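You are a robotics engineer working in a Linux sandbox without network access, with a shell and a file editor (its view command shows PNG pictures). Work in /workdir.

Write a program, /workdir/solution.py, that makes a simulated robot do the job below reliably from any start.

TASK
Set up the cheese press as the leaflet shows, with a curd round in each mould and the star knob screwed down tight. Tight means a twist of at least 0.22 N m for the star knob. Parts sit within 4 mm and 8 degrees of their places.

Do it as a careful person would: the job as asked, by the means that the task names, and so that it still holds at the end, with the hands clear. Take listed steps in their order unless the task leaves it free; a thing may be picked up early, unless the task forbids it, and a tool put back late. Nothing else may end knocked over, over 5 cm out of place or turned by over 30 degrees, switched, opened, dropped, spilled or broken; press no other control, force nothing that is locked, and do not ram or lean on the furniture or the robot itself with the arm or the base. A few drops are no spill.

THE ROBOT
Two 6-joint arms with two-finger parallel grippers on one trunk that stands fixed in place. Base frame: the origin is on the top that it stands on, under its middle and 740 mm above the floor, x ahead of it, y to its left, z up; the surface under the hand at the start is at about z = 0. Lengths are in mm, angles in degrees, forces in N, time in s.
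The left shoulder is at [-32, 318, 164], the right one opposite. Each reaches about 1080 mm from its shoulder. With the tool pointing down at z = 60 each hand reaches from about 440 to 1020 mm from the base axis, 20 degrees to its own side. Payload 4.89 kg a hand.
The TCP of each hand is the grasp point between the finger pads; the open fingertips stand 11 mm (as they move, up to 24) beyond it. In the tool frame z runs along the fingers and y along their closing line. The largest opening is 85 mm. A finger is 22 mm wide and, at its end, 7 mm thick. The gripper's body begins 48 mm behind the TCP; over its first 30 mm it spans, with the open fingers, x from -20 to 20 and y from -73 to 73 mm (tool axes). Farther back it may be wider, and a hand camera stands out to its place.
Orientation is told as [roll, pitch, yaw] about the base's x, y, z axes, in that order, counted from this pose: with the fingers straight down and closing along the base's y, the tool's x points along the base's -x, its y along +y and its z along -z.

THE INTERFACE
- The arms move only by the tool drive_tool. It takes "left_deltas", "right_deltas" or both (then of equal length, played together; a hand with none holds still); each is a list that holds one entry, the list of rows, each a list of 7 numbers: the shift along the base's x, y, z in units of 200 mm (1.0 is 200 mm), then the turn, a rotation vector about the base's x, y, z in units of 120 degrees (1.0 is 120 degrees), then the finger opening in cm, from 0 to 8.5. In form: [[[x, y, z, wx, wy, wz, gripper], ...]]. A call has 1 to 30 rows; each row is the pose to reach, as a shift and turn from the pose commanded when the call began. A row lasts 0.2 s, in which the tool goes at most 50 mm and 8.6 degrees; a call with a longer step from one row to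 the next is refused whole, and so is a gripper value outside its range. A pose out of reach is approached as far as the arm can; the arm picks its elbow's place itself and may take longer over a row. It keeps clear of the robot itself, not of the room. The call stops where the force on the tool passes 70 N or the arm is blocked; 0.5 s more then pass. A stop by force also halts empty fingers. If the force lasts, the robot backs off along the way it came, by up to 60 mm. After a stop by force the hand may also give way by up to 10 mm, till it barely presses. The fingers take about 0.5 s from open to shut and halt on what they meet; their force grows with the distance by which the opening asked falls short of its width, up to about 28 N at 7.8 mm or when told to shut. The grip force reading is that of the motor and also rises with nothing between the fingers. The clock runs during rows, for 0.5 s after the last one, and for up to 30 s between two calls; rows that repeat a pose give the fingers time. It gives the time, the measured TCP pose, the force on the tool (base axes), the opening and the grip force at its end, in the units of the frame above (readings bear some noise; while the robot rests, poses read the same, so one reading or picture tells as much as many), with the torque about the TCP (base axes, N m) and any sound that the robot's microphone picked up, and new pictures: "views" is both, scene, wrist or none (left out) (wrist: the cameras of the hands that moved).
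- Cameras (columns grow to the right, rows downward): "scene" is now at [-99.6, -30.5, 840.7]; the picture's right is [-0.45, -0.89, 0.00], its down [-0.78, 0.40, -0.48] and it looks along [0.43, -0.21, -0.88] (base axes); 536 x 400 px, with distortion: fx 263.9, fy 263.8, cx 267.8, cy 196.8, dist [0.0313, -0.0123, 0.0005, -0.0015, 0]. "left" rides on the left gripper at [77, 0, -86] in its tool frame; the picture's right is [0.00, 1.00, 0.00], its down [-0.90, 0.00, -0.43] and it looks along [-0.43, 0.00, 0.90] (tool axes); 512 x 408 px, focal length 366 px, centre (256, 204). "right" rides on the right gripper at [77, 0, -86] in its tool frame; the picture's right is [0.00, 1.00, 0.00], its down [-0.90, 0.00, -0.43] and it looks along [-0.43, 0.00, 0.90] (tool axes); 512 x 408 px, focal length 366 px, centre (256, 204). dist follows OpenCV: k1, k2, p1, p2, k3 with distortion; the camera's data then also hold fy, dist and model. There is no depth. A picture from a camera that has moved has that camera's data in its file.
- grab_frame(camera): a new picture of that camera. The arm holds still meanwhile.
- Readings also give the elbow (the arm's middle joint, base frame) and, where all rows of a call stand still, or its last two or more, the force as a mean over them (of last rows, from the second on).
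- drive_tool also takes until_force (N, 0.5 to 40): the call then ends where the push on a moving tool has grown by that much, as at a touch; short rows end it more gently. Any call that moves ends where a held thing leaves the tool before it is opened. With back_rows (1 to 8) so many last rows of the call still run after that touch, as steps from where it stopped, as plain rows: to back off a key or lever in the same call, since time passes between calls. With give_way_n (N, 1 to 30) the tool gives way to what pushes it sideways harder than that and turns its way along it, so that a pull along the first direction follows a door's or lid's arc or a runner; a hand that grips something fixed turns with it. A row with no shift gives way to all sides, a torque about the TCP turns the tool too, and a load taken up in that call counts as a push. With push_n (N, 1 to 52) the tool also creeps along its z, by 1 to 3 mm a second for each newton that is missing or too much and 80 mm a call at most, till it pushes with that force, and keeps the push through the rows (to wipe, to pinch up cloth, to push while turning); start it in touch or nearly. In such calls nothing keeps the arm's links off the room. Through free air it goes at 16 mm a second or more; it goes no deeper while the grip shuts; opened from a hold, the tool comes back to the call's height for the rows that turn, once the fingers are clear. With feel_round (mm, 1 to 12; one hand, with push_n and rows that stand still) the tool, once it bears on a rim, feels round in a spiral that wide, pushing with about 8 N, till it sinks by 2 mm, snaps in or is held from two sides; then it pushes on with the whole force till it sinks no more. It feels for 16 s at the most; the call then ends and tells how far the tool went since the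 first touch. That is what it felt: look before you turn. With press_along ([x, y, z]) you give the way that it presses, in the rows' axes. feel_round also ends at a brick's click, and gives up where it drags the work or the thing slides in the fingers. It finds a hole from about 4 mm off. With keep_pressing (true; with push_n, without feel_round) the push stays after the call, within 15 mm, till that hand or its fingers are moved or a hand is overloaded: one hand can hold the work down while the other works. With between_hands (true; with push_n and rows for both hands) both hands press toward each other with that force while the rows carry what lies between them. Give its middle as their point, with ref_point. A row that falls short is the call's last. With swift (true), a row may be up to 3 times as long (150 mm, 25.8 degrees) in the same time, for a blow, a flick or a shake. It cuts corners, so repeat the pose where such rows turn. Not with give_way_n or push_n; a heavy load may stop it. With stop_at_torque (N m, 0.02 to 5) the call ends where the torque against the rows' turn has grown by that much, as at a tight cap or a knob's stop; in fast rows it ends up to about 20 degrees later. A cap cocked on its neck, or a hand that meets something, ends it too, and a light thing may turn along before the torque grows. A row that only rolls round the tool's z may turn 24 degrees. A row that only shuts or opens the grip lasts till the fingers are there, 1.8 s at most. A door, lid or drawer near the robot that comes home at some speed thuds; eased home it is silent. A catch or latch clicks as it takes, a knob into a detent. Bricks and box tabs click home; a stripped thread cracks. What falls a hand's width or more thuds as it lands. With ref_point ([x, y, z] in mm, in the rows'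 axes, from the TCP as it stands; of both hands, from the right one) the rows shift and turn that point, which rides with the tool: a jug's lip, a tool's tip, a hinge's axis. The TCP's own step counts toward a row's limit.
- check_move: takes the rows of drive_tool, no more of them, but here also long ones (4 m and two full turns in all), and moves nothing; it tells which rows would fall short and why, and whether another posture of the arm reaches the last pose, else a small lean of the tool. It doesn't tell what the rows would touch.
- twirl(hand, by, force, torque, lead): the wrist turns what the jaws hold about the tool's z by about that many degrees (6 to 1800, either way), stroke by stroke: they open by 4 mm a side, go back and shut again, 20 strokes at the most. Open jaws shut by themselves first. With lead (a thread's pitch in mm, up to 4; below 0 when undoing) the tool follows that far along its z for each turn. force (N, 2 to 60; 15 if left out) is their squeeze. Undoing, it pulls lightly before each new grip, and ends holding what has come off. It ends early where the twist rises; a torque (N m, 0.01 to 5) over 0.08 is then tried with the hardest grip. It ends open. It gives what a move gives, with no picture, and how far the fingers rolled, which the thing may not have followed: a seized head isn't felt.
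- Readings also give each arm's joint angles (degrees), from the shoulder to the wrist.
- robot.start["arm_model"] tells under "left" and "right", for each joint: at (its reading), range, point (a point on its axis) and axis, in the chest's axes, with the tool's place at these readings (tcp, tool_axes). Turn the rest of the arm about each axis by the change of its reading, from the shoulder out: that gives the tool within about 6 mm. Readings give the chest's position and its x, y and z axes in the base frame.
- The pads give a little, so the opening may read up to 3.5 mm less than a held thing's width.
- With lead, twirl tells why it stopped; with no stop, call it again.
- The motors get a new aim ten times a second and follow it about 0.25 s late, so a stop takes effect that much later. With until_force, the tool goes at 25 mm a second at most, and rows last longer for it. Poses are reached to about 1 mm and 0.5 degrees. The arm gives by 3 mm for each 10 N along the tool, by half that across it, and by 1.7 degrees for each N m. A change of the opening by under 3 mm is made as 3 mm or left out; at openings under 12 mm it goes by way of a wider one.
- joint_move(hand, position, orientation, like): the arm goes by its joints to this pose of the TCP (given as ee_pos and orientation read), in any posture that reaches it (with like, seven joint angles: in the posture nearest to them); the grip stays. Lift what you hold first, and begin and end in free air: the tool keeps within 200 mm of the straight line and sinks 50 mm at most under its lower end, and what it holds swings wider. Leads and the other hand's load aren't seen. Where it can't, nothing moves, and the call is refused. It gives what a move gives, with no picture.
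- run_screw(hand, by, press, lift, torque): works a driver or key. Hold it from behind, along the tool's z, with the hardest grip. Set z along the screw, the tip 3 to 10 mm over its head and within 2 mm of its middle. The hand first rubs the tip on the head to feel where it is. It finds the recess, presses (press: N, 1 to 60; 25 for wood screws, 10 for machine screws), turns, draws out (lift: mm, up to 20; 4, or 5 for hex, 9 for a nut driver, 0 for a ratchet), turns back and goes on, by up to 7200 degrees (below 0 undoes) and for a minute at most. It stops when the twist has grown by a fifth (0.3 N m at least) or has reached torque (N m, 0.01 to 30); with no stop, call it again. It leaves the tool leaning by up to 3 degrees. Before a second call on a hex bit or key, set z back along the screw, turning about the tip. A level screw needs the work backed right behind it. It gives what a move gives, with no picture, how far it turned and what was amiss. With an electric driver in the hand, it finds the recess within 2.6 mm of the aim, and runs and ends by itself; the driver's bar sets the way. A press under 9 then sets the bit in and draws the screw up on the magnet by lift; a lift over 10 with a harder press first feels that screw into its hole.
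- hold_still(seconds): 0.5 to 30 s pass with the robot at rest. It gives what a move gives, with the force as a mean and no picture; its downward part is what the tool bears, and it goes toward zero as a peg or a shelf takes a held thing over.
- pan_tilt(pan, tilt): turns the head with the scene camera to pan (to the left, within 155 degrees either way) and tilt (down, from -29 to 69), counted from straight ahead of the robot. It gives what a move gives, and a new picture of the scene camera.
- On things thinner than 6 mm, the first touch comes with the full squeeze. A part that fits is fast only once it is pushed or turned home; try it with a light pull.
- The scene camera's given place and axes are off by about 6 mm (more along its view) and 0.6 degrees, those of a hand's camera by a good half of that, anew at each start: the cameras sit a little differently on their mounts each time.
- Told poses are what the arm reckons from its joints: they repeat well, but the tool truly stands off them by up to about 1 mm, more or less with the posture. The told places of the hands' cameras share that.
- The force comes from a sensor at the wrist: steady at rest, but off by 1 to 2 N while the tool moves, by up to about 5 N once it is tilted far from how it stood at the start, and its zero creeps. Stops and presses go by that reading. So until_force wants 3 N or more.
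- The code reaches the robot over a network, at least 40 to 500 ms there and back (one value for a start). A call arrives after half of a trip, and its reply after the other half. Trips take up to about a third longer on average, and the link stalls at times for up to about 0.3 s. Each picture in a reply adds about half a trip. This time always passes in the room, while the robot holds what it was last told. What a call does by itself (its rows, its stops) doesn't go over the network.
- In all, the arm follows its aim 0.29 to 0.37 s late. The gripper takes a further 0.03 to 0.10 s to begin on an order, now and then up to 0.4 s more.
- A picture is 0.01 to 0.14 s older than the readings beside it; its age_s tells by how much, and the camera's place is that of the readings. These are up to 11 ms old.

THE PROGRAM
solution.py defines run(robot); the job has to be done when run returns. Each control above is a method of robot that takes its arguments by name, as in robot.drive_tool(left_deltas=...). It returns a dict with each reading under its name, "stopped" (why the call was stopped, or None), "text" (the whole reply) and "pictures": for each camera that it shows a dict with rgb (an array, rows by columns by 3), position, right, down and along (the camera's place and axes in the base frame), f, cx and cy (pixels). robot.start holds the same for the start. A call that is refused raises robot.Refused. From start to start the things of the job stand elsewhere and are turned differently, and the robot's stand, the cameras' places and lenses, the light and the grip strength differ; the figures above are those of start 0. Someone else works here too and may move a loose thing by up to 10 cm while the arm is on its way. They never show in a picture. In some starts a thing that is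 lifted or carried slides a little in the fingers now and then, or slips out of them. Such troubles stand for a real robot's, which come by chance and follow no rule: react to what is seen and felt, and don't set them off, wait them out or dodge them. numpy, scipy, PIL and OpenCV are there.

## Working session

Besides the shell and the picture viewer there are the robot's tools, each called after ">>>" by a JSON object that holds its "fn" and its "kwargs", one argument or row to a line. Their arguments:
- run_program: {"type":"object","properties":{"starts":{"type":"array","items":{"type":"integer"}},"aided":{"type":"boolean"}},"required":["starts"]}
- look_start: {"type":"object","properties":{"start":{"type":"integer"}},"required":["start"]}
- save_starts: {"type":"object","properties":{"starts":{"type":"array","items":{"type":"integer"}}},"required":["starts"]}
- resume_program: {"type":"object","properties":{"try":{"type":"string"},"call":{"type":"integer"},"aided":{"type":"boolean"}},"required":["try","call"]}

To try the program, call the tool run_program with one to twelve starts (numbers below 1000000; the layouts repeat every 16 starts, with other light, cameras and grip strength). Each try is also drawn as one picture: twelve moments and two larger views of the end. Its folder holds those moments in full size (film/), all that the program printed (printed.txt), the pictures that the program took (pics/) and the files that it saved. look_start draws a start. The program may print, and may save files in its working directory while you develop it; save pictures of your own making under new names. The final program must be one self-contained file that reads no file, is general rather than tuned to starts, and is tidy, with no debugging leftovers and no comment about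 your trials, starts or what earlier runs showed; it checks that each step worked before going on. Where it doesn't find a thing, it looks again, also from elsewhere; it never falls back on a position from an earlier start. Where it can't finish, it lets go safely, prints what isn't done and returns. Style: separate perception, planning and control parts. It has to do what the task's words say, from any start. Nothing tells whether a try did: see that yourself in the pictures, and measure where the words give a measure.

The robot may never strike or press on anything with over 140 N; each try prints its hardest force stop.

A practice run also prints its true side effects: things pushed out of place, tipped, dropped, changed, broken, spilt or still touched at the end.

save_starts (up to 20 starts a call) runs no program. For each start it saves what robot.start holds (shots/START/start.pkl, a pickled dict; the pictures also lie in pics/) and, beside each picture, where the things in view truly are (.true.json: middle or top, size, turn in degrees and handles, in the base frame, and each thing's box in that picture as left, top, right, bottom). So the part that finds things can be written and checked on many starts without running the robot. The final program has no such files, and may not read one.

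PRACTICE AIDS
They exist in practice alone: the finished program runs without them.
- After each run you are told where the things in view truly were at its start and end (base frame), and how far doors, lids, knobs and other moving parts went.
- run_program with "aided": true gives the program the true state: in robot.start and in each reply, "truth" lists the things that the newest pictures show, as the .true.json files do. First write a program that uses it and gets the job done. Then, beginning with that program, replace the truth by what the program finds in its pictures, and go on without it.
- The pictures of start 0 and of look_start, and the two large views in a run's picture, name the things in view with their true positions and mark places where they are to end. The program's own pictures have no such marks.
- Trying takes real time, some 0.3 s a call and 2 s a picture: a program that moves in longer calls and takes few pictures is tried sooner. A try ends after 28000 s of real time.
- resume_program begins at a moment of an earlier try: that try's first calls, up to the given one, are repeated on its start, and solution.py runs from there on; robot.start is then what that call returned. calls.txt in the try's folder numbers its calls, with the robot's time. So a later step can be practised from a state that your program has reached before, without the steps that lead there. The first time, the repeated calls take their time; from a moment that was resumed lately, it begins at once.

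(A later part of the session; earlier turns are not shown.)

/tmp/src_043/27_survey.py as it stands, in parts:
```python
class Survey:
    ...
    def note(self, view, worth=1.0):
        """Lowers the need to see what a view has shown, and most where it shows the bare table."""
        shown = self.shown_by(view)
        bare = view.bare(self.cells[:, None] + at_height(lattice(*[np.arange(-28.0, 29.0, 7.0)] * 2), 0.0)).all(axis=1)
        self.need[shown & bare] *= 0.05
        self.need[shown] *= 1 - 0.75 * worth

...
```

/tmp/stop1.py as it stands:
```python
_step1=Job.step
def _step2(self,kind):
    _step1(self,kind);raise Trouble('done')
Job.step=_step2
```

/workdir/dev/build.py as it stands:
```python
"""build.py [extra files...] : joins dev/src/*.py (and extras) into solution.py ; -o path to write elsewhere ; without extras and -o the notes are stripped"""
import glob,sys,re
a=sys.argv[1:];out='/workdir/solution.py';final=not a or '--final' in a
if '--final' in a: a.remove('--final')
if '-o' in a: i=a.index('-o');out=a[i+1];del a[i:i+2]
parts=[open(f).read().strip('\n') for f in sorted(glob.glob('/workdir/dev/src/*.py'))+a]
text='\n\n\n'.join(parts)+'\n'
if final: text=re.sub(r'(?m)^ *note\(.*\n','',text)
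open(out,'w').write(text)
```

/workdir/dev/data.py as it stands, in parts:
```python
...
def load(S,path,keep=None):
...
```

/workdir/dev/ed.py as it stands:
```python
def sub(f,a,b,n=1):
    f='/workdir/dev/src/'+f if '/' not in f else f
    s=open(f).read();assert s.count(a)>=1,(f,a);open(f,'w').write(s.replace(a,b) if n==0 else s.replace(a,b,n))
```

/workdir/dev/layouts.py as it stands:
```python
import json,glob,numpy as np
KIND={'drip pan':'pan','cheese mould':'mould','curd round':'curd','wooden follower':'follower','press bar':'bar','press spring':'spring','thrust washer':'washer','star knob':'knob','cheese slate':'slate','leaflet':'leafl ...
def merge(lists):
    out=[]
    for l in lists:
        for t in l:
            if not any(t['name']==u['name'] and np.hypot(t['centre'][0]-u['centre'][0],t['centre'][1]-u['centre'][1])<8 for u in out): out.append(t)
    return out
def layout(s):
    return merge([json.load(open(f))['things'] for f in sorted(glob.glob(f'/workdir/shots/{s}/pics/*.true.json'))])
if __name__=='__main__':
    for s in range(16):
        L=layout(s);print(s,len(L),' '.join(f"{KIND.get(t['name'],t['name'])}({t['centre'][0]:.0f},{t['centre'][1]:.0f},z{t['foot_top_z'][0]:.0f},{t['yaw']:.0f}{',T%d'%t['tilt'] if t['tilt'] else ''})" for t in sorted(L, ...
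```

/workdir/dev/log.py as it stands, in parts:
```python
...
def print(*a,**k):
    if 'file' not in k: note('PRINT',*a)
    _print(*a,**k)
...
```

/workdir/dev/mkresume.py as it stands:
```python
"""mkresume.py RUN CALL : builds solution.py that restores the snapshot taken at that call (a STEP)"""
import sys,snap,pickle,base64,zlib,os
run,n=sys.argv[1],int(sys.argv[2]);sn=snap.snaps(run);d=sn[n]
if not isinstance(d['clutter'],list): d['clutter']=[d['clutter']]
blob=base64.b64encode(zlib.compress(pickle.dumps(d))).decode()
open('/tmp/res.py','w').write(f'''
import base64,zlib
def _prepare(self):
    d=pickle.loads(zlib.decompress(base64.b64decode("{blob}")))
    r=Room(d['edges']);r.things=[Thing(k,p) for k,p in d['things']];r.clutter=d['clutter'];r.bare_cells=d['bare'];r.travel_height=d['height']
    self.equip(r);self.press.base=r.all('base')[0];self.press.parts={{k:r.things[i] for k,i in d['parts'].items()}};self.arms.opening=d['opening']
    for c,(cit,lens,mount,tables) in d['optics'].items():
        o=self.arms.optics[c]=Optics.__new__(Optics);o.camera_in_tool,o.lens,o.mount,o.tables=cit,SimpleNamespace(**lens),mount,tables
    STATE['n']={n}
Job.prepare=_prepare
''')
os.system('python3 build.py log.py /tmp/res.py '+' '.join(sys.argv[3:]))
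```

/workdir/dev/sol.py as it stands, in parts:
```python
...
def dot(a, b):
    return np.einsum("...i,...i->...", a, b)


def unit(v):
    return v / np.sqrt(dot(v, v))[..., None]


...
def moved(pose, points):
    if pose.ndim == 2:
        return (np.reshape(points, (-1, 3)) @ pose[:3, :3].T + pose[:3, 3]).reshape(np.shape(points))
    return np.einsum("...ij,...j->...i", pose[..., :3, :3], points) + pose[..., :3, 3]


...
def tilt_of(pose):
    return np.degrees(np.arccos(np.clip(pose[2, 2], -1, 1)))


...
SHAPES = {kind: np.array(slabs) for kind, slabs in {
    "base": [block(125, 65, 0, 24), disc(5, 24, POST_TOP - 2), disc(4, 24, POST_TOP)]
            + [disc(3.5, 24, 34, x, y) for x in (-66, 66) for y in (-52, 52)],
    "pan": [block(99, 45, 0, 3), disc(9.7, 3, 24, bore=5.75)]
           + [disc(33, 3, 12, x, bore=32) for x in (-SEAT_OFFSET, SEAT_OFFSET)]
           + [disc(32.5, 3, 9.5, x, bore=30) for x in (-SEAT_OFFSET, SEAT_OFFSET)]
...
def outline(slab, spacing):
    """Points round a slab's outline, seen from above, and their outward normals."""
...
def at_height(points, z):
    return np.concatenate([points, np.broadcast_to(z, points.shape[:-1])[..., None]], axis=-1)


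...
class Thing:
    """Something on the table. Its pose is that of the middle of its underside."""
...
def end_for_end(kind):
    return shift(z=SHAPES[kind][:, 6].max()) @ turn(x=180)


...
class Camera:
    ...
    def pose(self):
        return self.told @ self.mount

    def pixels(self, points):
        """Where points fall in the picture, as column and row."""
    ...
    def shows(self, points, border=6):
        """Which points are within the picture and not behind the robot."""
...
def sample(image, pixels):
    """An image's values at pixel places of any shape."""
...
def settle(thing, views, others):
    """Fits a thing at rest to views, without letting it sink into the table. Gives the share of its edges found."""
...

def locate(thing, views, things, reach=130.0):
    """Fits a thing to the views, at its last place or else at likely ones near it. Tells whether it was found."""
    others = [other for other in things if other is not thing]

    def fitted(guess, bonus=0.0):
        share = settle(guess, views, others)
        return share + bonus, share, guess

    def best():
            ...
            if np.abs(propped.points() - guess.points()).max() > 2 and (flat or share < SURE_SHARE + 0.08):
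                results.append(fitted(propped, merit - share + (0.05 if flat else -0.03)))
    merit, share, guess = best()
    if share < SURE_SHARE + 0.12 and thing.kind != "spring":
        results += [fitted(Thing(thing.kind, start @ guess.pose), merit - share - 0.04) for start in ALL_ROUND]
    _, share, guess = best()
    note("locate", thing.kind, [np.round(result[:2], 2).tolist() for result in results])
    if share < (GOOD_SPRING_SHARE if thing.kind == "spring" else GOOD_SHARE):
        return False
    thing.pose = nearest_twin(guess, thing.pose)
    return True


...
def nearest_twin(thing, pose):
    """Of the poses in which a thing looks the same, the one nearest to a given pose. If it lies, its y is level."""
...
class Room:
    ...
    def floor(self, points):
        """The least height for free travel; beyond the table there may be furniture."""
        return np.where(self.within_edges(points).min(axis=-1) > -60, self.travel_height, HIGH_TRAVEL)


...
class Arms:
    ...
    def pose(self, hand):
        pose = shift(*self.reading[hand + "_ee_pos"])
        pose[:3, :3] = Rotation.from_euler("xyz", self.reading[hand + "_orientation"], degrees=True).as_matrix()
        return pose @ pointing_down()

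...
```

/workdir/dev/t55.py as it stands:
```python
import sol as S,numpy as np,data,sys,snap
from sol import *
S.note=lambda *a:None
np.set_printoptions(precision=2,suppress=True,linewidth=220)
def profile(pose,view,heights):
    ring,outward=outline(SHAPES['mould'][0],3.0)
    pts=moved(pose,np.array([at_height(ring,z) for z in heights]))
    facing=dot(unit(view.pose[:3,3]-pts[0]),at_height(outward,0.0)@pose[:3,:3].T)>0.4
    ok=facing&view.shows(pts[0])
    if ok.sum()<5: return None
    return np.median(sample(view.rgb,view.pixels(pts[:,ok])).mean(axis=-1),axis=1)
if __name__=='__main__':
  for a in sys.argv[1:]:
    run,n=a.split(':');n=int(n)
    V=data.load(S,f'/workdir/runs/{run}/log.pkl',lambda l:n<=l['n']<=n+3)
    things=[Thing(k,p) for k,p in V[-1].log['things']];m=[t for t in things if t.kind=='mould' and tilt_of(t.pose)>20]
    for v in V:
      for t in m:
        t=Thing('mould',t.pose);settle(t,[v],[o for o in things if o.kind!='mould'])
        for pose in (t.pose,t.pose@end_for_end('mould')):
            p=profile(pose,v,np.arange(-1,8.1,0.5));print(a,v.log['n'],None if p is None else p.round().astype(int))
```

```bash
cd /workdir/dev; export OMP_NUM_THREADS=1 OPENBLAS_NUM_THREADS=1; grep -n "def end_for_end" -A8 src/*.py; grep -n "def outline" -A14 src/*.py; grep -n "REVERSIBLE =\|LYING_TILT =\|\"mould\"" src/05_shapes.py; grep -n "def is_lying" -A5 src/*.py; python3 build.py -o sol.py; python3 t55.py 060_start126:103 060_start126:161; grep -n "locate mould" ../runs/060_start126/notes.txt | tail -20
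```

```text
src/05_shapes.py:169:def end_for_end(kind):
src/05_shapes.py-170-    return shift(z=SHAPES[kind][:, 6].max()) @ turn(x=180)
src/05_shapes.py-171-
src/05_shapes.py-172-
src/05_shapes.py-173-def grounded(kind, axes):
src/05_shapes.py-174-    """The pose in which a thing with some axes touches the table, with its middle over the origin."""
src/05_shapes.py-175-    thing = Thing(kind, shift(*-axes[:3, 3]) @ axes)
src/05_shapes.py-176-    return shift(*-thing.middle[:2], -thing.points()[:, 2].min()) @ thing.pose
src/05_shapes.py:86:def outline(slab, spacing):
src/05_shapes.py-87-    """Points round a slab's outline, seen from above, and their outward normals."""
src/05_shapes.py-88-    x, y, half_x, half_y, radius = slab[:5]
src/05_shapes.py-89-    if radius:
src/05_shapes.py-90-        count = 4 * max(2, int(np.ceil(np.pi * radius / 2 / spacing)))
src/05_shapes.py-91-        angle = np.arange(count) * 2 * np.pi / count
src/05_shapes.py-92-        normals = np.stack([np.cos(angle), np.sin(angle)], axis=1)
src/05_shapes.py-93-        return radius * normals + (x, y), normals
src/05_shapes.py-94-    points, normals = [], []
src/05_shapes.py-95-    for normal, across, along in (((1, 0), half_x, half_y), ((0, 1), half_y, half_x),
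src/05_shapes.py-96-                                  ((-1, 0), half_x, half_y), ((0, -1), half_y, half_x)):
src/05_shapes.py-97-        steps = np.linspace(-along, along, int(np.ceil(2 * along / spacing)) + 1)
src/05_shapes.py-98-        points.append(across * np.array(normal) + steps[:, None] * (-normal[1], normal[0]))
src/05_shapes.py-99-        normals.append(np.tile(normal, (len(steps), 1)))
src/05_shapes.py-100-    return np.vstack(points) + (x, y), np.vstack(normals).astype(float)
32:    "mould": [disc(29, 0, 56, bore=26.2), disc(28, 0, 4)],
157:LYING_TILT = {"spring": 90.0, "curd": 90.0, "mould": 90.0, "follower": 117.5}
158:REVERSIBLE = ("spring", "curd")
src/05_shapes.py:161:def is_lying(thing):
src/05_shapes.py-162-    return tilt_of(thing.pose) > 45
src/05_shapes.py-163-
src/05_shapes.py-164-
src/05_shapes.py-165-def is_tipped(thing):
src/05_shapes.py-166-    return thing.kind in LYING_TILT and tilt_of(thing.pose) > 20
060_start126:161 161 [102 111 143 170 175 174 174 174 174 174 174 174 175 175 174 174 174 174 174]
060_start126:161 161 [ 57  62  93 130 138 155 169 171 171 169 150 143 166 170 170 170 170 170 171]
060_start126:161 164 [100 100 131 167 167 166 167 167 167 167 167 167 168 167 167 167 167 167 168]
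060_start126:161 164 [ 50  50  68  93  91 107 157 153 154 153 148 112 154 154 156 157 158 157 157]
25:93@226 locate mould [[0.93, 0.93]]
35:105@244 locate mould [[0.86, 0.86], [1.07, 0.86], [0.6, 0.44]]
40:109@261 locate mould [[0.92, 0.92]]
50:121@280 locate mould [[0.96, 0.96]]
53:123@284 locate mould [[0.92, 0.92]]
63:135@301 locate mould [[0.95, 0.95]]
66:137@306 locate mould [[0.91, 0.91]]
89:161@353 locate mould [[0.89, 0.89], [1.12, 0.89], [0.48, 0.33]]
```

```bash
cd /workdir/dev; export OMP_NUM_THREADS=1 OPENBLAS_NUM_THREADS=1; python3 - <<'E'
from ed import sub
sub('src/16_stock.py','''def locate(thing, views, things, reach=130.0):''','''def seam_depth(pose, views):
    """How much darker than a mould's wall the views show the seam that runs round it near its floor."""
    ring, outward = outline(SHAPES["mould"][0], 3.0)
    points = moved(pose, np.array([at_height(ring, z) for z in np.arange(2.0, 7.6, 0.5)]))
    depth = 0.0
    for view in views:
        facing = dot(unit(view.pose[:3, 3] - points[0]), at_height(outward, 0.0) @ pose[:3, :3].T) > 0.4
        shown = points[:, facing & view.shows(points[0])]
        if shown.shape[1] >= 5:
            light = np.median(sample(view.rgb, view.pixels(shown)).mean(axis=-1), axis=1) + 1
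            depth = max(depth, 1 - (light[2:-2] / np.minimum(light[:-4], light[4:])).min())
    return depth


def right_way_round(mould, views, others, believed):
    """A lying mould, or the same end for end. Its outline hardly tells its open end, so its seam counts too."""
    def merit(guess):
        share = settle(guess, views, others)
        note("ends", round(share, 2), round(seam_depth(guess.pose, views), 2), guess.pose[:3, 2])
        return share + 2 * seam_depth(guess.pose, views) + 0.05 * guess.pose[:3, 2] @ believed[:3, 2]

    return max([mould, Thing("mould", mould.pose @ end_for_end("mould"))], key=merit)


def locate(thing, views, things, reach=130.0):''')
sub('src/16_stock.py','''        return False
    thing.pose = nearest_twin(guess, thing.pose)''','''        return False
    if thing.kind == "mould" and abs(tilt_of(guess.pose) - 90) < 45:
        guess = right_way_round(guess, views, others, thing.pose)
    thing.pose = nearest_twin(guess, thing.pose)''')
E
python3 build.py -o sol.py
cat > t56.py <<'E'
import sol as S,numpy as np,data,sys,glob,os,re
from sol import *
np.set_printoptions(precision=2,suppress=True,linewidth=220)
S.note=lambda *a:print('   ',*a) if a[0]=='ends' else None
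for a in sys.argv[1:]:
    run,n=a.split(':');n=int(n)
    V=data.load(S,f'/workdir/runs/{run}/log.pkl',lambda l:n<=l['n']<=n+3)
    things=[Thing(k,p) for k,p in V[-1].log['things']];m=[t for t in things if t.kind=='mould' and tilt_of(t.pose)>20]
    for v in V:
      for t in m:
        print(a,v.log['n'],t.pose[:3,2])
        u=Thing('mould',t.pose);ok=locate(u,[v],[o for o in things if o is not t]);print('  ->',ok,u.pose[:3,2])
E
python3 t56.py 060_start126:161 060_start126:105; grep -l "mould" ../runs/0[45]*/printed.txt | head -40; grep -h "mould" ../runs/05*/printed.txt | sort | uniq -c | sort -rn | head
```

```text
060_start126:161 161 [0.71 0.7  0.  ]
    ends 0.89 0.0 [0.71 0.7  0.  ]
    ends 0.84 0.13 [-0.71 -0.7  -0.  ]
  -> True [-0.71 -0.7  -0.  ]
060_start126:161 164 [0.71 0.7  0.  ]
    ends 0.85 0.0 [0.71 0.7  0.  ]
    ends 0.8 0.22 [-0.71 -0.7  -0.  ]
  -> True [-0.71 -0.7  -0.  ]
../runs/040_start38/printed.txt
../runs/041_start40/printed.txt
../runs/041_start44/printed.txt
../runs/041_start45/printed.txt
../runs/043_start51/printed.txt
../runs/044_start63/printed.txt
../runs/045_start63/printed.txt
../runs/046_start79/printed.txt
../runs/047_start71/printed.txt
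../runs/048_start87/printed.txt
../runs/049_start118/printed.txt
../runs/052_start105/printed.txt
../runs/052_start107/printed.txt
../runs/052_start111/printed.txt
../runs/052_start112/printed.txt
../runs/052_start115/printed.txt
../runs/053_start124/printed.txt
../runs/054_start128/printed.txt
../runs/054_start141/printed.txt
../runs/058_start116/printed.txt
      5 Setback: the mould has slipped out of the fingers.
      3 Setback: the mould is not between the fingers.
      2 Setback: the hand was stopped on its way to the mould.
```

```bash
cd /workdir/dev; export OMP_NUM_THREADS=1 OPENBLAS_NUM_THREADS=1; cat data.py | head -40; cat > t57.py <<'E'
import pickle,sys,glob,os,numpy as np
import sol as S
from sol import *
import data
for f in sorted(glob.glob('/workdir/runs/0[456]*/printed.txt')):
    if 'mould' not in open(f).read(): continue
    p=os.path.dirname(f)+'/log.pkl'
    if not os.path.exists(p): continue
    try: L=pickle.load(open(p,'rb'))
    except Exception as e: print(p,e); continue
    if isinstance(L,dict): L=L.get('log',L)
    ns=[l['n'] for l in L if isinstance(l,dict) and 'things' in l and any(k=='mould' and abs(tilt_of(q)-90)<45 for k,q in l['things'])]
    print(os.path.dirname(f).split('/')[-1],ns)
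E
timeout 100 python3 t57.py
```

```text
"""loads logged pictures as Views"""
import pickle,glob,cv2,numpy as np
from layouts import KIND,merge
class _R: Refused=Exception
def load(S,path,keep=None):
    out=[];O={}
    for l in pickle.load(open(path,'rb')):
        for cam,p in l['picture'].items():
            if l['tag']=='scene' and cam!='scene': continue
            if keep and not keep(l): continue
            p=dict(p);p['rgb']=cv2.imdecode(p['rgb'],1)
            r=_R();r.start=dict(l['reading'],pictures={cam:p});a=S.Arms(r);a.optics[cam]=O.setdefault(cam,a.optics[cam])
            v=a.view(cam)
            if l.get('mount') is not None: v.mount=l['mount']
            v.cam=cam;v.tag=l['tag'];v.truth=l['reading'].get('truth',[]);v.raw=p['rgb'];v.reading=l['reading'];v.extra=l.get('extra');v.log=l;out.append(v)
    return out
def true_thing(S,t):
    k=KIND.get(t['name'])
    if k is None: return None
    return S.Thing(k,S.standing(*t['centre'][:2],t['foot_top_z'][0],t['yaw']))
def surveys():
    return {int(p.split('start')[1].split('/')[0]):p for p in sorted(glob.glob('/workdir/runs/009_*/log.pkl')+glob.glob('/workdir/runs/010_*/log.pkl'))}
040_start38 []
041_start40 []
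041_start44 []
041_start45 []
043_start51 []
044_start63 [159, 162, 165, 168, 172, 175, 180, 184, 518]
045_start63 [235]
046_start79 []
047_start71 []
048_start87 []
049_start118 []
052_start105 []
052_start107 []
052_start111 []
052_start112 []
052_start115 []
053_start124 []
054_start128 []
054_start141 []
058_start116 []
060_start126 [109, 112, 116, 119, 121, 123, 126, 130, 133, 135, 137, 140, 143, 145, 149, 152, 157, 161, 164]
```

```bash
cd /workdir/dev; export OMP_NUM_THREADS=1 OPENBLAS_NUM_THREADS=1; timeout 250 python3 t56.py 060_start126:109 060_start126:121 060_start126:135 044_start63:159 044_start63:165 044_start63:172 044_start63:180 045_start63:235; cat ../runs/060_start126/printed.txt; sed -n 28,100p ../runs/060_start126/notes.txt | cut -c1-170
```

```text
060_start126:109 109 [0.71 0.7  0.  ]
  -> False [0.71 0.7  0.  ]
060_start126:109 112 [0.71 0.7  0.  ]
  -> False [0.71 0.7  0.  ]
060_start126:121 121 [0.71 0.7  0.  ]
  -> False [0.71 0.7  0.  ]
060_start126:121 123 [0.71 0.7  0.  ]
  -> False [0.71 0.7  0.  ]
060_start126:135 135 [0.71 0.7  0.  ]
    ends 0.91 0.0 [-0.72 -0.7   0.  ]
    ends 0.88 0.0 [ 0.71  0.71 -0.  ]
  -> True [ 0.71  0.71 -0.  ]
060_start126:135 137 [0.71 0.7  0.  ]
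  -> False [0.71 0.7  0.  ]
044_start63:159 159 [-0.71 -0.71  0.  ]
  -> False [-0.71 -0.71  0.  ]
044_start63:159 162 [-0.71 -0.71  0.  ]
  -> False [-0.71 -0.71  0.  ]
044_start63:165 165 [-0.71 -0.71  0.  ]
  -> False [-0.71 -0.71  0.  ]
044_start63:165 168 [-0.71 -0.71  0.  ]
  -> False [-0.71 -0.71  0.  ]
044_start63:172 172 [-0.71 -0.71  0.  ]
  -> False [-0.71 -0.71  0.  ]
044_start63:172 175 [-0.71 -0.71  0.  ]
  -> False [-0.71 -0.71  0.  ]
044_start63:180 180 [-0.71 -0.71  0.  ]
  -> False [-0.71 -0.71  0.  ]
Setback: the left arm was stopped: stopped in row 6 (left hand): the held thing left the tool; the commanded pose is now the measured one.
Setback: the mould has slipped out of the fingers.
Setback: the right arm was stopped: stopped in row 6 (right hand): the held thing left the tool; the commanded pose is now the measured one.
Setback: the mould has slipped out of the fingers.
Setback: the right arm was stopped: stopped in row 6 (right hand): the held thing left the tool; the commanded pose is now the measured one.
Setback: the mould has slipped out of the fingers.
Setback: the mould was not found.
Setback: the mould was not found.
Setback: the mould was not found.
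Setback: the mould was not found.
Stopped: the mould could not be fitted. Not done: mould, curd, curd, follower, follower, bar, spring, washer, knob.
96@232 down 0.77 [0.3 0.  0.1]
97@233        grip {} z 52.6 F [-1.6, -0.2, 2.8] T [0.03, -0.14, 0.02] w 57.3 26.4  
98@236        play {} z 144.7 F [-0.6, -0.1, -0.6] T [0.01, -0.07, -0.01] w 49.9 0.0 stopped in row 6 (left hand): the held thing left the tool; the commanded pose is now
98@236 PRINT Setback: the left arm was stopped: stopped in row 6 (left hand): the held thing left the tool; the commanded pose is now the measured one.
100@236 held [0.06, -0.04, 0.07, 0.0] 80 0.07 [ 0.5 -0.5 -0. ] [ 0. -0. -0.] 49.9
101@239        grip {} z 145.5 F [-0.3, -0.2, -0.1] T [0.03, -0.02, -0.01] w 66.7 0.1  
101@239 PRINT Setback: the mould has slipped out of the fingers.
105@244 locate mould [[0.86, 0.86], [1.07, 0.86], [0.6, 0.44]]
105@244 find 150.0 left 2 []
105@244 plan mould right 0 1 30 60
105@244 rest left [-80.  -22.   62.   40.   90.  103.2] -33
106@250 rest left [ 80.  -22.   62.   40.   90.  103.5] -3
109@261 locate mould [[0.92, 0.92]]
109@261 hover mould 1.4 [ 47.5 186.4  -0.1] 0.0
111@267        feel {'until_force': 5.0} z 51.1 F [-0.2, 0.0, 0.0] T [-0.02, -0.03, 0.0] w 75.9 0.0  
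112@267 down 0.7 [-0.1  0.5 -0.3]
113@269        grip {} z 51.7 F [-0.3, 0.3, 0.1] T [-0.07, -0.03, 0.0] w 58.0 33.7  
114@270        play {} z 137.0 F [-0.2, 0.1, -0.2] T [-0.06, -0.02, -0.02] w 49.9 0.1 stopped in row 6 (right hand): the held thing left the tool; the commanded pose is n
114@270 PRINT Setback: the right arm was stopped: stopped in row 6 (right hand): the held thing left the tool; the commanded pose is now the measured one.
116@271 held [0.15, 0.06, 0.15, 0.07] 80 0.15 [-0.1 -0.2 -0. ] [ 0. -0. -0.] 49.9
117@274        grip {} z 145.7 F [-0.3, 0.0, -0.4] T [-0.03, -0.02, 0.01] w 66.7 0.0  
117@274 PRINT Setback: the mould has slipped out of the fingers.
121@280 locate mould [[0.96, 0.96]]
121@280 find 150.0 right 2 []
121@280 plan mould right 0 1 30 67
123@284 locate mould [[0.92, 0.92]]
123@284 hover mould 1.4 [ 60.4 201.3  -0.3] 0.0
125@289        feel {'until_force': 5.0} z 51.7 F [0.1, 0.2, 0.4] T [-0.1, 0.01, 0.02] w 75.9 0.0  
126@289 down 0.7 [ 0.1  0.4 -0. ]
127@291        grip {} z 52.0 F [-0.2, 0.0, 0.4] T [-0.07, -0.04, -0.01] w 57.3 27.1  
128@292        play {} z 145.4 F [-0.4, 0.1, -0.2] T [-0.04, -0.05, 0.0] w 48.8 0.1 stopped in row 6 (right hand): the held thing left the tool; the commanded pose is now
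128@292 PRINT Setback: the right arm was stopped: stopped in row 6 (right hand): the held thing left the tool; the commanded pose is now the measured one.
130@293 held [0.15, 0.06, 0.14, 0.07] 80 0.15 [ 2.6 -2.  -0.2] [-0.  -0.3 -0. ] 48.8
131@296        grip {} z 145.1 F [-0.4, 0.2, -0.1] T [-0.06, -0.05, 0.0] w 66.7 0.2  
131@296 PRINT Setback: the mould has slipped out of the fingers.
135@301 locate mould [[0.95, 0.95]]
135@301 find 150.0 right 2 []
135@301 plan mould right 0 1 30 62
137@306 locate mould [[0.91, 0.91]]
137@306 hover mould 1.2 [ 50.  173.9  -0.2] 0.0
139@311        feel {'until_force': 5.0} z 51.0 F [-0.2, 0.1, 0.3] T [-0.05, -0.01, 0.01] w 75.9 0.0  
140@311 down 0.73 [-0.2  0.3 -0.3]
141@313        grip {} z 51.6 F [-0.4, -0.8, 3.0] T [0.02, -0.04, 0.01] w 58.0 33.0  
143@315 held [0.53, 0.44, 0.54, 0.61] 30 0.63 [ 0.2 -0.   1.3] [-0.1  0.  -0. ] 58.0
145@318 held [0.69, 0.59, 0.69, 0.59] 6 0.69 [-0.8  0.6  0.1] [-0.  0. -0.] 58.0
145@318 guide pan 0.85 [ 1.1 -0.3 -0.2]
147@327        feel {'until_force': 5.0} z 109.4 F [-0.3, 0.4, -0.9] T [-0.11, -0.05, 0.02] w 58.0 33.4  
148@328        feel {'until_force': 5.0} z 98.4 F [-0.3, 0.5, -0.8] T [-0.13, -0.05, 0.02] w 58.0 32.7  
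149@328 held [0.71, 0.59, 0.69, 0.6] 6 0.71 [-0.   0.3  0. ] [-0.  0. -0.] 58.0
151@332        feel {'until_force': 4.5} z 84.9 F [-0.3, 0.7, -1.2] T [-0.12, -0.05, 0.01] w 58.0 33.2 stopped in row 9 (right hand): the force on the tool changed by as 
151@332 lowered 0.0 3.7
152@332 held [0.61, 0.57, 0.61, 0.58] 30 0.61 [-0.2 -0.2 -0.1] [ 0.  -0.1  0. ] 58.0
153@334        feel {'until_force': 4.5} z 81.5 F [-0.3, 1.1, -0.9] T [-0.12, -0.07, 0.01] w 58.0 33.2  
153@334 lowered 0.0 0.4
154@335        feel {'until_force': 4.5} z 80.5 F [-0.4, -0.4, 2.3] T [-0.06, 0.03, 0.01] w 58.0 33.4  
154@335 lowered 0.0 -0.6
155@336        grip {} z 78.4 F [-0.1, 0.4, 0.5] T [-0.11, -0.02, 0.0] w 67.2 0.1  
157@339 placed 1 0.91 [-0.5 -0.3 -0.5] [-0.1 -0.1  0. ] [0.81]
157@339 STEP mould
157@339 plan mould left -45 -1 30 34
157@339 rest right [-160.   -22.    62.    40.    90.    -9.1] -68
161@353 locate mould [[0.89, 0.89], [1.12, 0.89], [0.48, 0.33]]
161@353 hover mould 1.4 [335.5 176.3  30.3] 90.0
163@359        feel {'until_force': 5.0} z 37.2 F [-0.4, -0.5, -0.5] T [0.01, -0.06, 0.04] w 75.7 0.0  
164@359 down 0.85 [0.2 0.2 0.4]
165@360        grip {} z 37.6 F [-1.1, -0.6, 1.2] T [-0.06, -0.03, 0.05] w 57.5 30.3  
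167@362 held [0.82, 0.74, 0.82, 0.73] 6 0.82 [-0.3 -0.2  0.8] [ 0.  -0.2 -0. ] 57.5
169@368 held [0.71, 0.6, 0.72, 0.61] 6 0.75 [ 2.6 -0.5  1.4] [ 0.1  0.8 -0.1] 57.5
169@368 guide pan 0.7 [-1.3 -1.6 -0.1]
171@376        feel {'until_force': 5.0} z 113.4 F [1.2, 0.2, -0.3] T [-0.09, 0.23, 0.05] w 57.5 30.2  
172@377        feel {'until_force': 5.0} z 103.0 F [1.6, -0.3, -0.2] T [-0.03, 0.28, 0.11] w 57.5 30.1  
173@377 held [0.79, 0.7, 0.79, 0.7] 6 0.79 [-0.2 -0.   0.1] [-0.  0.  0.] 57.5
175@380        feel {'until_force': 4.5} z 85.2 F [0.9, -0.1, -0.5] T [-0.04, 0.18, 0.06] w 57.5 30.5  
```

```bash
cd /workdir/dev; export OMP_NUM_THREADS=1 OPENBLAS_NUM_THREADS=1; python3 mkresume.py 060_start126 157 /tmp/stop1.py
```

```text
(no output)
```

>>> {"fn": "resume_program", "kwargs": {
  "try": "060_start126",
  "call": 157
}}

```text
start 126: the program ran to its end; ended at 429 s after 38 calls; force stops 0; side effects: none; picture: runs/061_start126/film.png
truly, at the start (base frame, mm): drip pan middle [206.0, 220.0, 12.0], turned -88.0 degrees; cheese mould middle [437.0, 268.0, 28.0], turned 53.0 degrees; curd round middle [286.0, -501.0, 23.0], turned -150.0 degrees; wooden follower middle [449.0, -284.0, 26.0], turned -44.0 degrees; cheese mould middle [49.0, 187.0, 28.0], turned -79.0 degrees; curd round middle [202.0, -437.0, 26.0], turned 34.0 degrees; wooden follower middle [422.0, -190.0, 26.0], turned 86.0 degrees; press bar middle [417.0, 26.0, 8.0], turned 34.0 degrees; press spring middle [276.0, -362.0, 9.0], turned 91.0 degrees; thrust washer middle [199.0, -315.0, 11.0], turned 29.0 degrees; star knob middle [28.0, -148.0, 11.0], turned -158.0 degrees; press base middle [234.0, -50.0, 91.0], turned -90.0 degrees; drying board middle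 [333.0, -311.0, 14.0], turned -90.0 degrees; leaflet middle [723.0, -71.0, 133.0], turned -70.0 degrees; cheese slate middle [212.0, -336.0, 3.0], turned -96.0 degrees
truly, at the end (base frame, mm): drip pan middle [234.0, -51.0, 37.0], turned -90.0 degrees; cheese mould middle [234.0, -104.0, 57.0], turned -109.0 degrees; cheese mould middle [234.0, 0.0, 57.0], turned -13.0 degrees; wooden follower middle [422.0, -190.0, 26.0], turned 86.0 degrees; press bar middle [417.0, 26.0, 8.0], turned 34.0 degrees; thrust washer middle [199.0, -315.0, 11.0], turned 29.0 degrees; star knob middle [28.0, -148.0, 11.0], turned -158.0 degrees; press base middle [234.0, -50.0, 91.0], turned -90.0 degrees; cheese slate middle [212.0, -336.0, 3.0], turned -96.0 degrees; drying board middle [333.0, -311.0, 14.0], turned -90.0 degrees
Stopped: done. Not done: curd, curd, follower, follower, bar, spring, washer, knob.
```

```bash
cd /workdir; cut -c1-150 runs/061_start126/notes.txt | head -40; cd dev; python3 build.py; wc -l ../solution.py; awk 'length>120' ../solution.py | wc -l; grep -n "note(\|pickle\|open(" ../solution.py | head
```

```text
None STEP mould
None plan mould left -45 -1 30 34
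None rest right [-160.   -22.    62.    40.    90.    -9.1] -67
161@353 locate mould [[0.89, 0.89], [1.13, 0.89], [0.51, 0.36]]
161@353 ends 0.89 0.0 [0.7 0.7 0. ]
161@353 ends 0.85 0.17 [-0.7 -0.7  0. ]
161@353 hover mould 81.7 [375.5 215.9  30.7] 90.0
161@353 plan mould left -45 -1 30 38
164@361 locate mould [[0.93, 0.93], [1.19, 0.96], [0.49, 0.32]]
164@361 ends 0.96 0.12 [-0.7 -0.7  0. ]
164@361 ends 0.94 0.0 [ 0.7  0.7 -0. ]
164@361 hover mould 1.9 [374.5 215.5  29.1] 89.9
166@367        feel {'until_force': 5.0} z 37.0 F [1.2, 0.5, 0.3] T [-0.07, 0.21, 0.03] w 75.9 0.1  
167@367 down 0.84 [-0.1  0.   0.2]
168@368        grip {} z 37.0 F [1.7, 0.5, 0.6] T [-0.03, 0.22, 0.04] w 57.5 30.4  
170@370 held [0.56, 0.74, 0.81, 0.74] 6 0.81 [ 0.9 -0.   2.5] [ 0.2  1.3 -0.2] 57.5
173@384 held [0.81, 0.66, 0.81, 0.67] 6 0.81 [ 0.7 -0.6 -0.8] [-0.1  0.   0.1] 57.5
173@384 guide pan 0.68 [-1.6 -0.5 -0.1]
175@393        feel {'until_force': 5.0} z 111.0 F [1.1, -0.1, -0.6] T [-0.02, 0.2, 0.08] w 57.5 29.7  
176@394        feel {'until_force': 5.0} z 101.9 F [0.9, 0.1, -0.4] T [-0.06, 0.19, 0.03] w 57.5 29.4  
177@394 held [0.79, 0.72, 0.82, 0.71] 6 0.82 [-0.5 -0.1  0.1] [-0.   0.1  0. ] 57.5
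179@397        feel {'until_force': 4.5} z 90.3 F [2.2, 0.7, 0.3] T [-0.01, 0.22, 0.06] w 57.5 30.1 stopped in row 8 (left hand): the force on the too
179@397 lowered 0.0 6.6
180@397 held [0.63, 0.61, 0.79, 0.68] 6 0.79 [ 1.5  0.  -1.7] [ 0.  0. -0.] 57.5
181@399        feel {'until_force': 4.5} z 89.9 F [2.2, 0.3, 0.5] T [0.0, 0.14, 0.03] w 57.5 30.4 stopped in row 3 (left hand): the force on the tool 
181@399 lowered 0.0 6.2
182@399 held [0.73, 0.67, 0.73, 0.69] 6 0.73 [ 0.  -0.1 -0.1] [-0.  0.  0.] 57.5
183@406        feel_round {'feel_round': 4.0, 'push_n': 8.0, 'press_along': [0, 0, -1]} z 85.0 F [1.2, 0.9, 0.9] T [-0.02, 0.25, 0.07] w 57.5 29.9 sto
183@406       text: ['the left tool went since the first touch: [3.6, -0.9, -4.6]', 'stopped in row 1 (left hand): it sank and bears again, or is held
184@407        feel {'until_force': 4.5} z 85.0 F [1.1, 1.2, 3.6] T [-0.04, 0.24, 0.09] w 57.5 29.7  
184@407 lowered 0.0 0.8
185@408        feel {'until_force': 4.5} z 85.0 F [1.4, 0.3, 1.1] T [-0.04, 0.23, 0.07] w 57.5 30.1 stopped in row 2 (left hand): the force on the too
185@408 lowered 0.0 0.8
186@410        grip {} z 85.0 F [1.2, -0.1, 0.7] T [-0.03, 0.25, 0.07] w 66.7 0.0  
188@412 placed 1 0.0 [0. 0. 0.] [0. 0. 0.] [0.0]
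194@426 placed 3 0.93 [ 2.  -1.6 -0. ] [-0.1  0.1 -0. ] [0.64, 0.89, 0.43]
194@426 PRINT Stopped: done. Not done: curd, curd, follower, follower, bar, spring, washer, knob.
2576 ../solution.py
0
```

View /workdir/runs/061_start126/film.png

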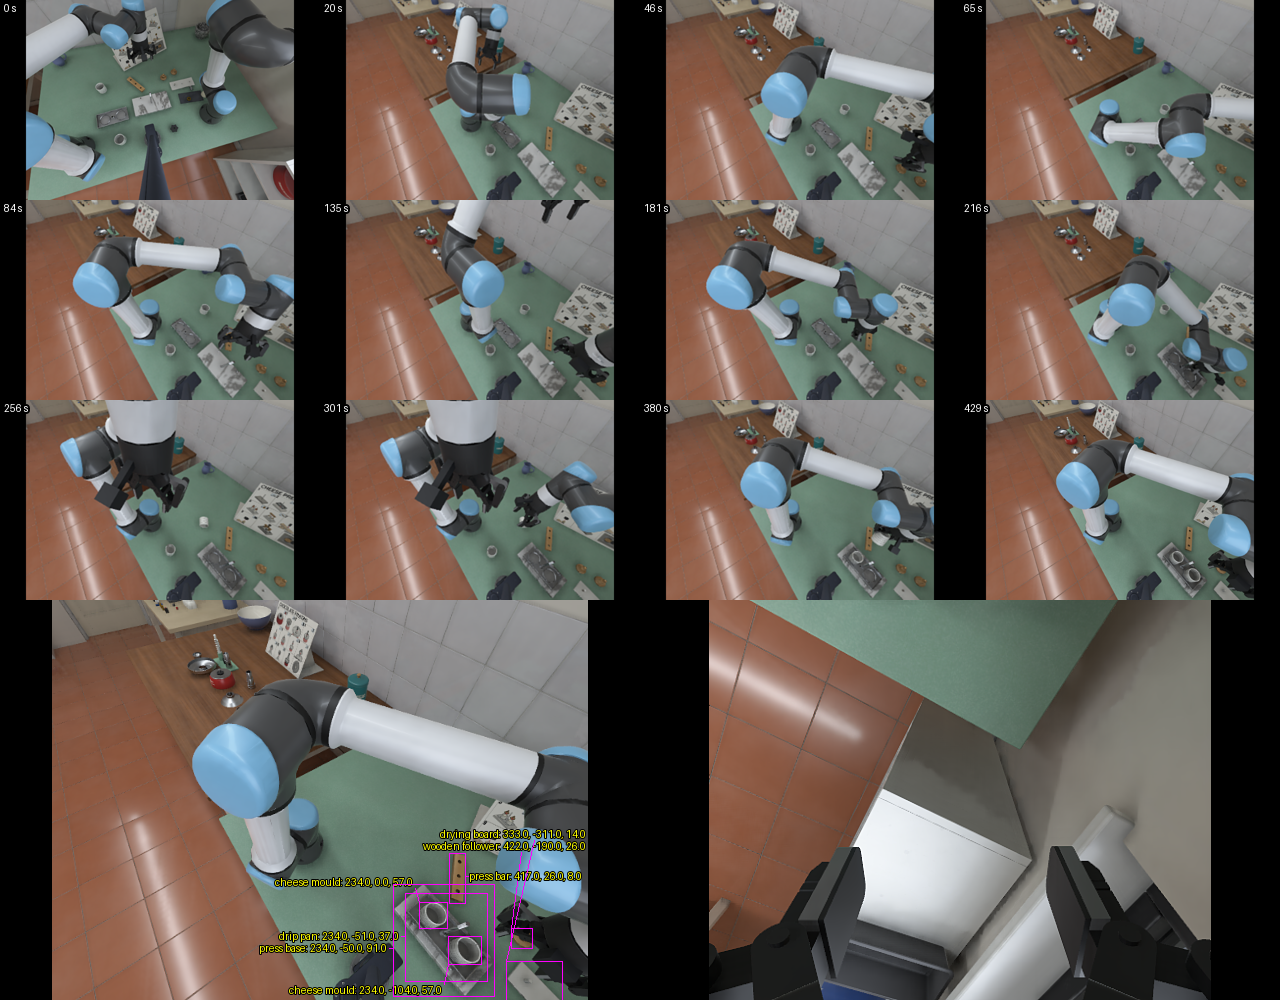

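```bash
cd /workdir; cp -r dev/src /tmp/src_062; python3 - <<'E'
import ast,re,builtins
src=open('solution.py').read();t=ast.parse(src)
names={}
for n in ast.walk(t):
    if isinstance(n,(ast.FunctionDef,ast.ClassDef)): names[n.name]=n.lineno
for n in t.body:
    if isinstance(n,ast.Assign):
        for x in ast.walk(n):
            if isinstance(x,ast.Name) and isinstance(x.ctx,ast.Store): names[x.id]=n.lineno
    if isinstance(n,(ast.Import,ast.ImportFrom)):
        for a in n.names: names[a.asname or a.name]=n.lineno
for k,l in names.items():
    if len(re.findall(r'\b'+re.escape(k)+r'\b',src))<2 and not k.startswith('__'): print('unused',k,l)
for f in ast.walk(t):
    if isinstance(f,ast.FunctionDef):
        st={x.id for x in ast.walk(f) if isinstance(x,ast.Name) and isinstance(x.ctx,ast.Store)}|{a.arg for a in f.args.args}
        ld={x.id for x in ast.walk(f) if isinstance(x,ast.Name) and isinstance(x.ctx,ast.Load)}
        u=st-ld-{'_','self'}
        if u: print(f.name,f.lineno,u)
allst={x.id for x in ast.walk(t) if isinstance(x,ast.Name) and isinstance(x.ctx,ast.Store)}|set(names)|{a.arg for a in ast.walk(t) if isinstance(a,ast.arg)}|{h.name for h in ast.walk(t) if isinstance(h,ast.ExceptHandler)}
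print('undefined',{x.id for x in ast.walk(t) if isinstance(x,ast.Name) and isinstance(x.ctx,ast.Load)}-allst-set(dir(builtins)))
E
head -30 solution.py; grep -n -i "start \|trial\|debug\|truth" solution.py | head -20
```

```text
unused run 2569
pushed 1789 {'_goal'}
undefined set()
"""Sets up the cheese press as its leaflet shows."""
from contextlib import contextmanager, suppress
from functools import cached_property
from types import SimpleNamespace
from typing import NamedTuple

import cv2
import numpy as np
from numpy.linalg import inv as inverse
from scipy import ndimage
from scipy.optimize import linprog
from scipy.sparse.csgraph import dijkstra
from scipy.spatial import cKDTree
from scipy.spatial.transform import Rotation

HANDS = ("left", "right")
OTHER = {"left": "right", "right": "left"}
UP = np.array([0.0, 0.0, 1.0])
WIDE_OPEN = 85.0


class Trouble(Exception):
    """A step did not go as planned."""


class FellShort(Trouble):
    """An arm did not get to where it was sent."""


# =============================================================================
576:            thing.pose = start @ nudge(own)
1036:        results += [fitted(Thing(thing.kind, start @ guess.pose), merit - share - 0.04) for start in ALL_ROUND]
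1067:    things = [Thing(kind, start @ pose) for start in [np.eye(4), *ALL_ROUND] for pose in poses]
1407:            nodes = start + random.uniform(-0.1, 1.1, (count, 1)) * (goal - start)
1776:        start = thing.middle - along * (dot(thing.middle - points, along).max() + RUN_UP + PAD_HALF_WIDTH)
1892:        start = self.pose(hand)
```

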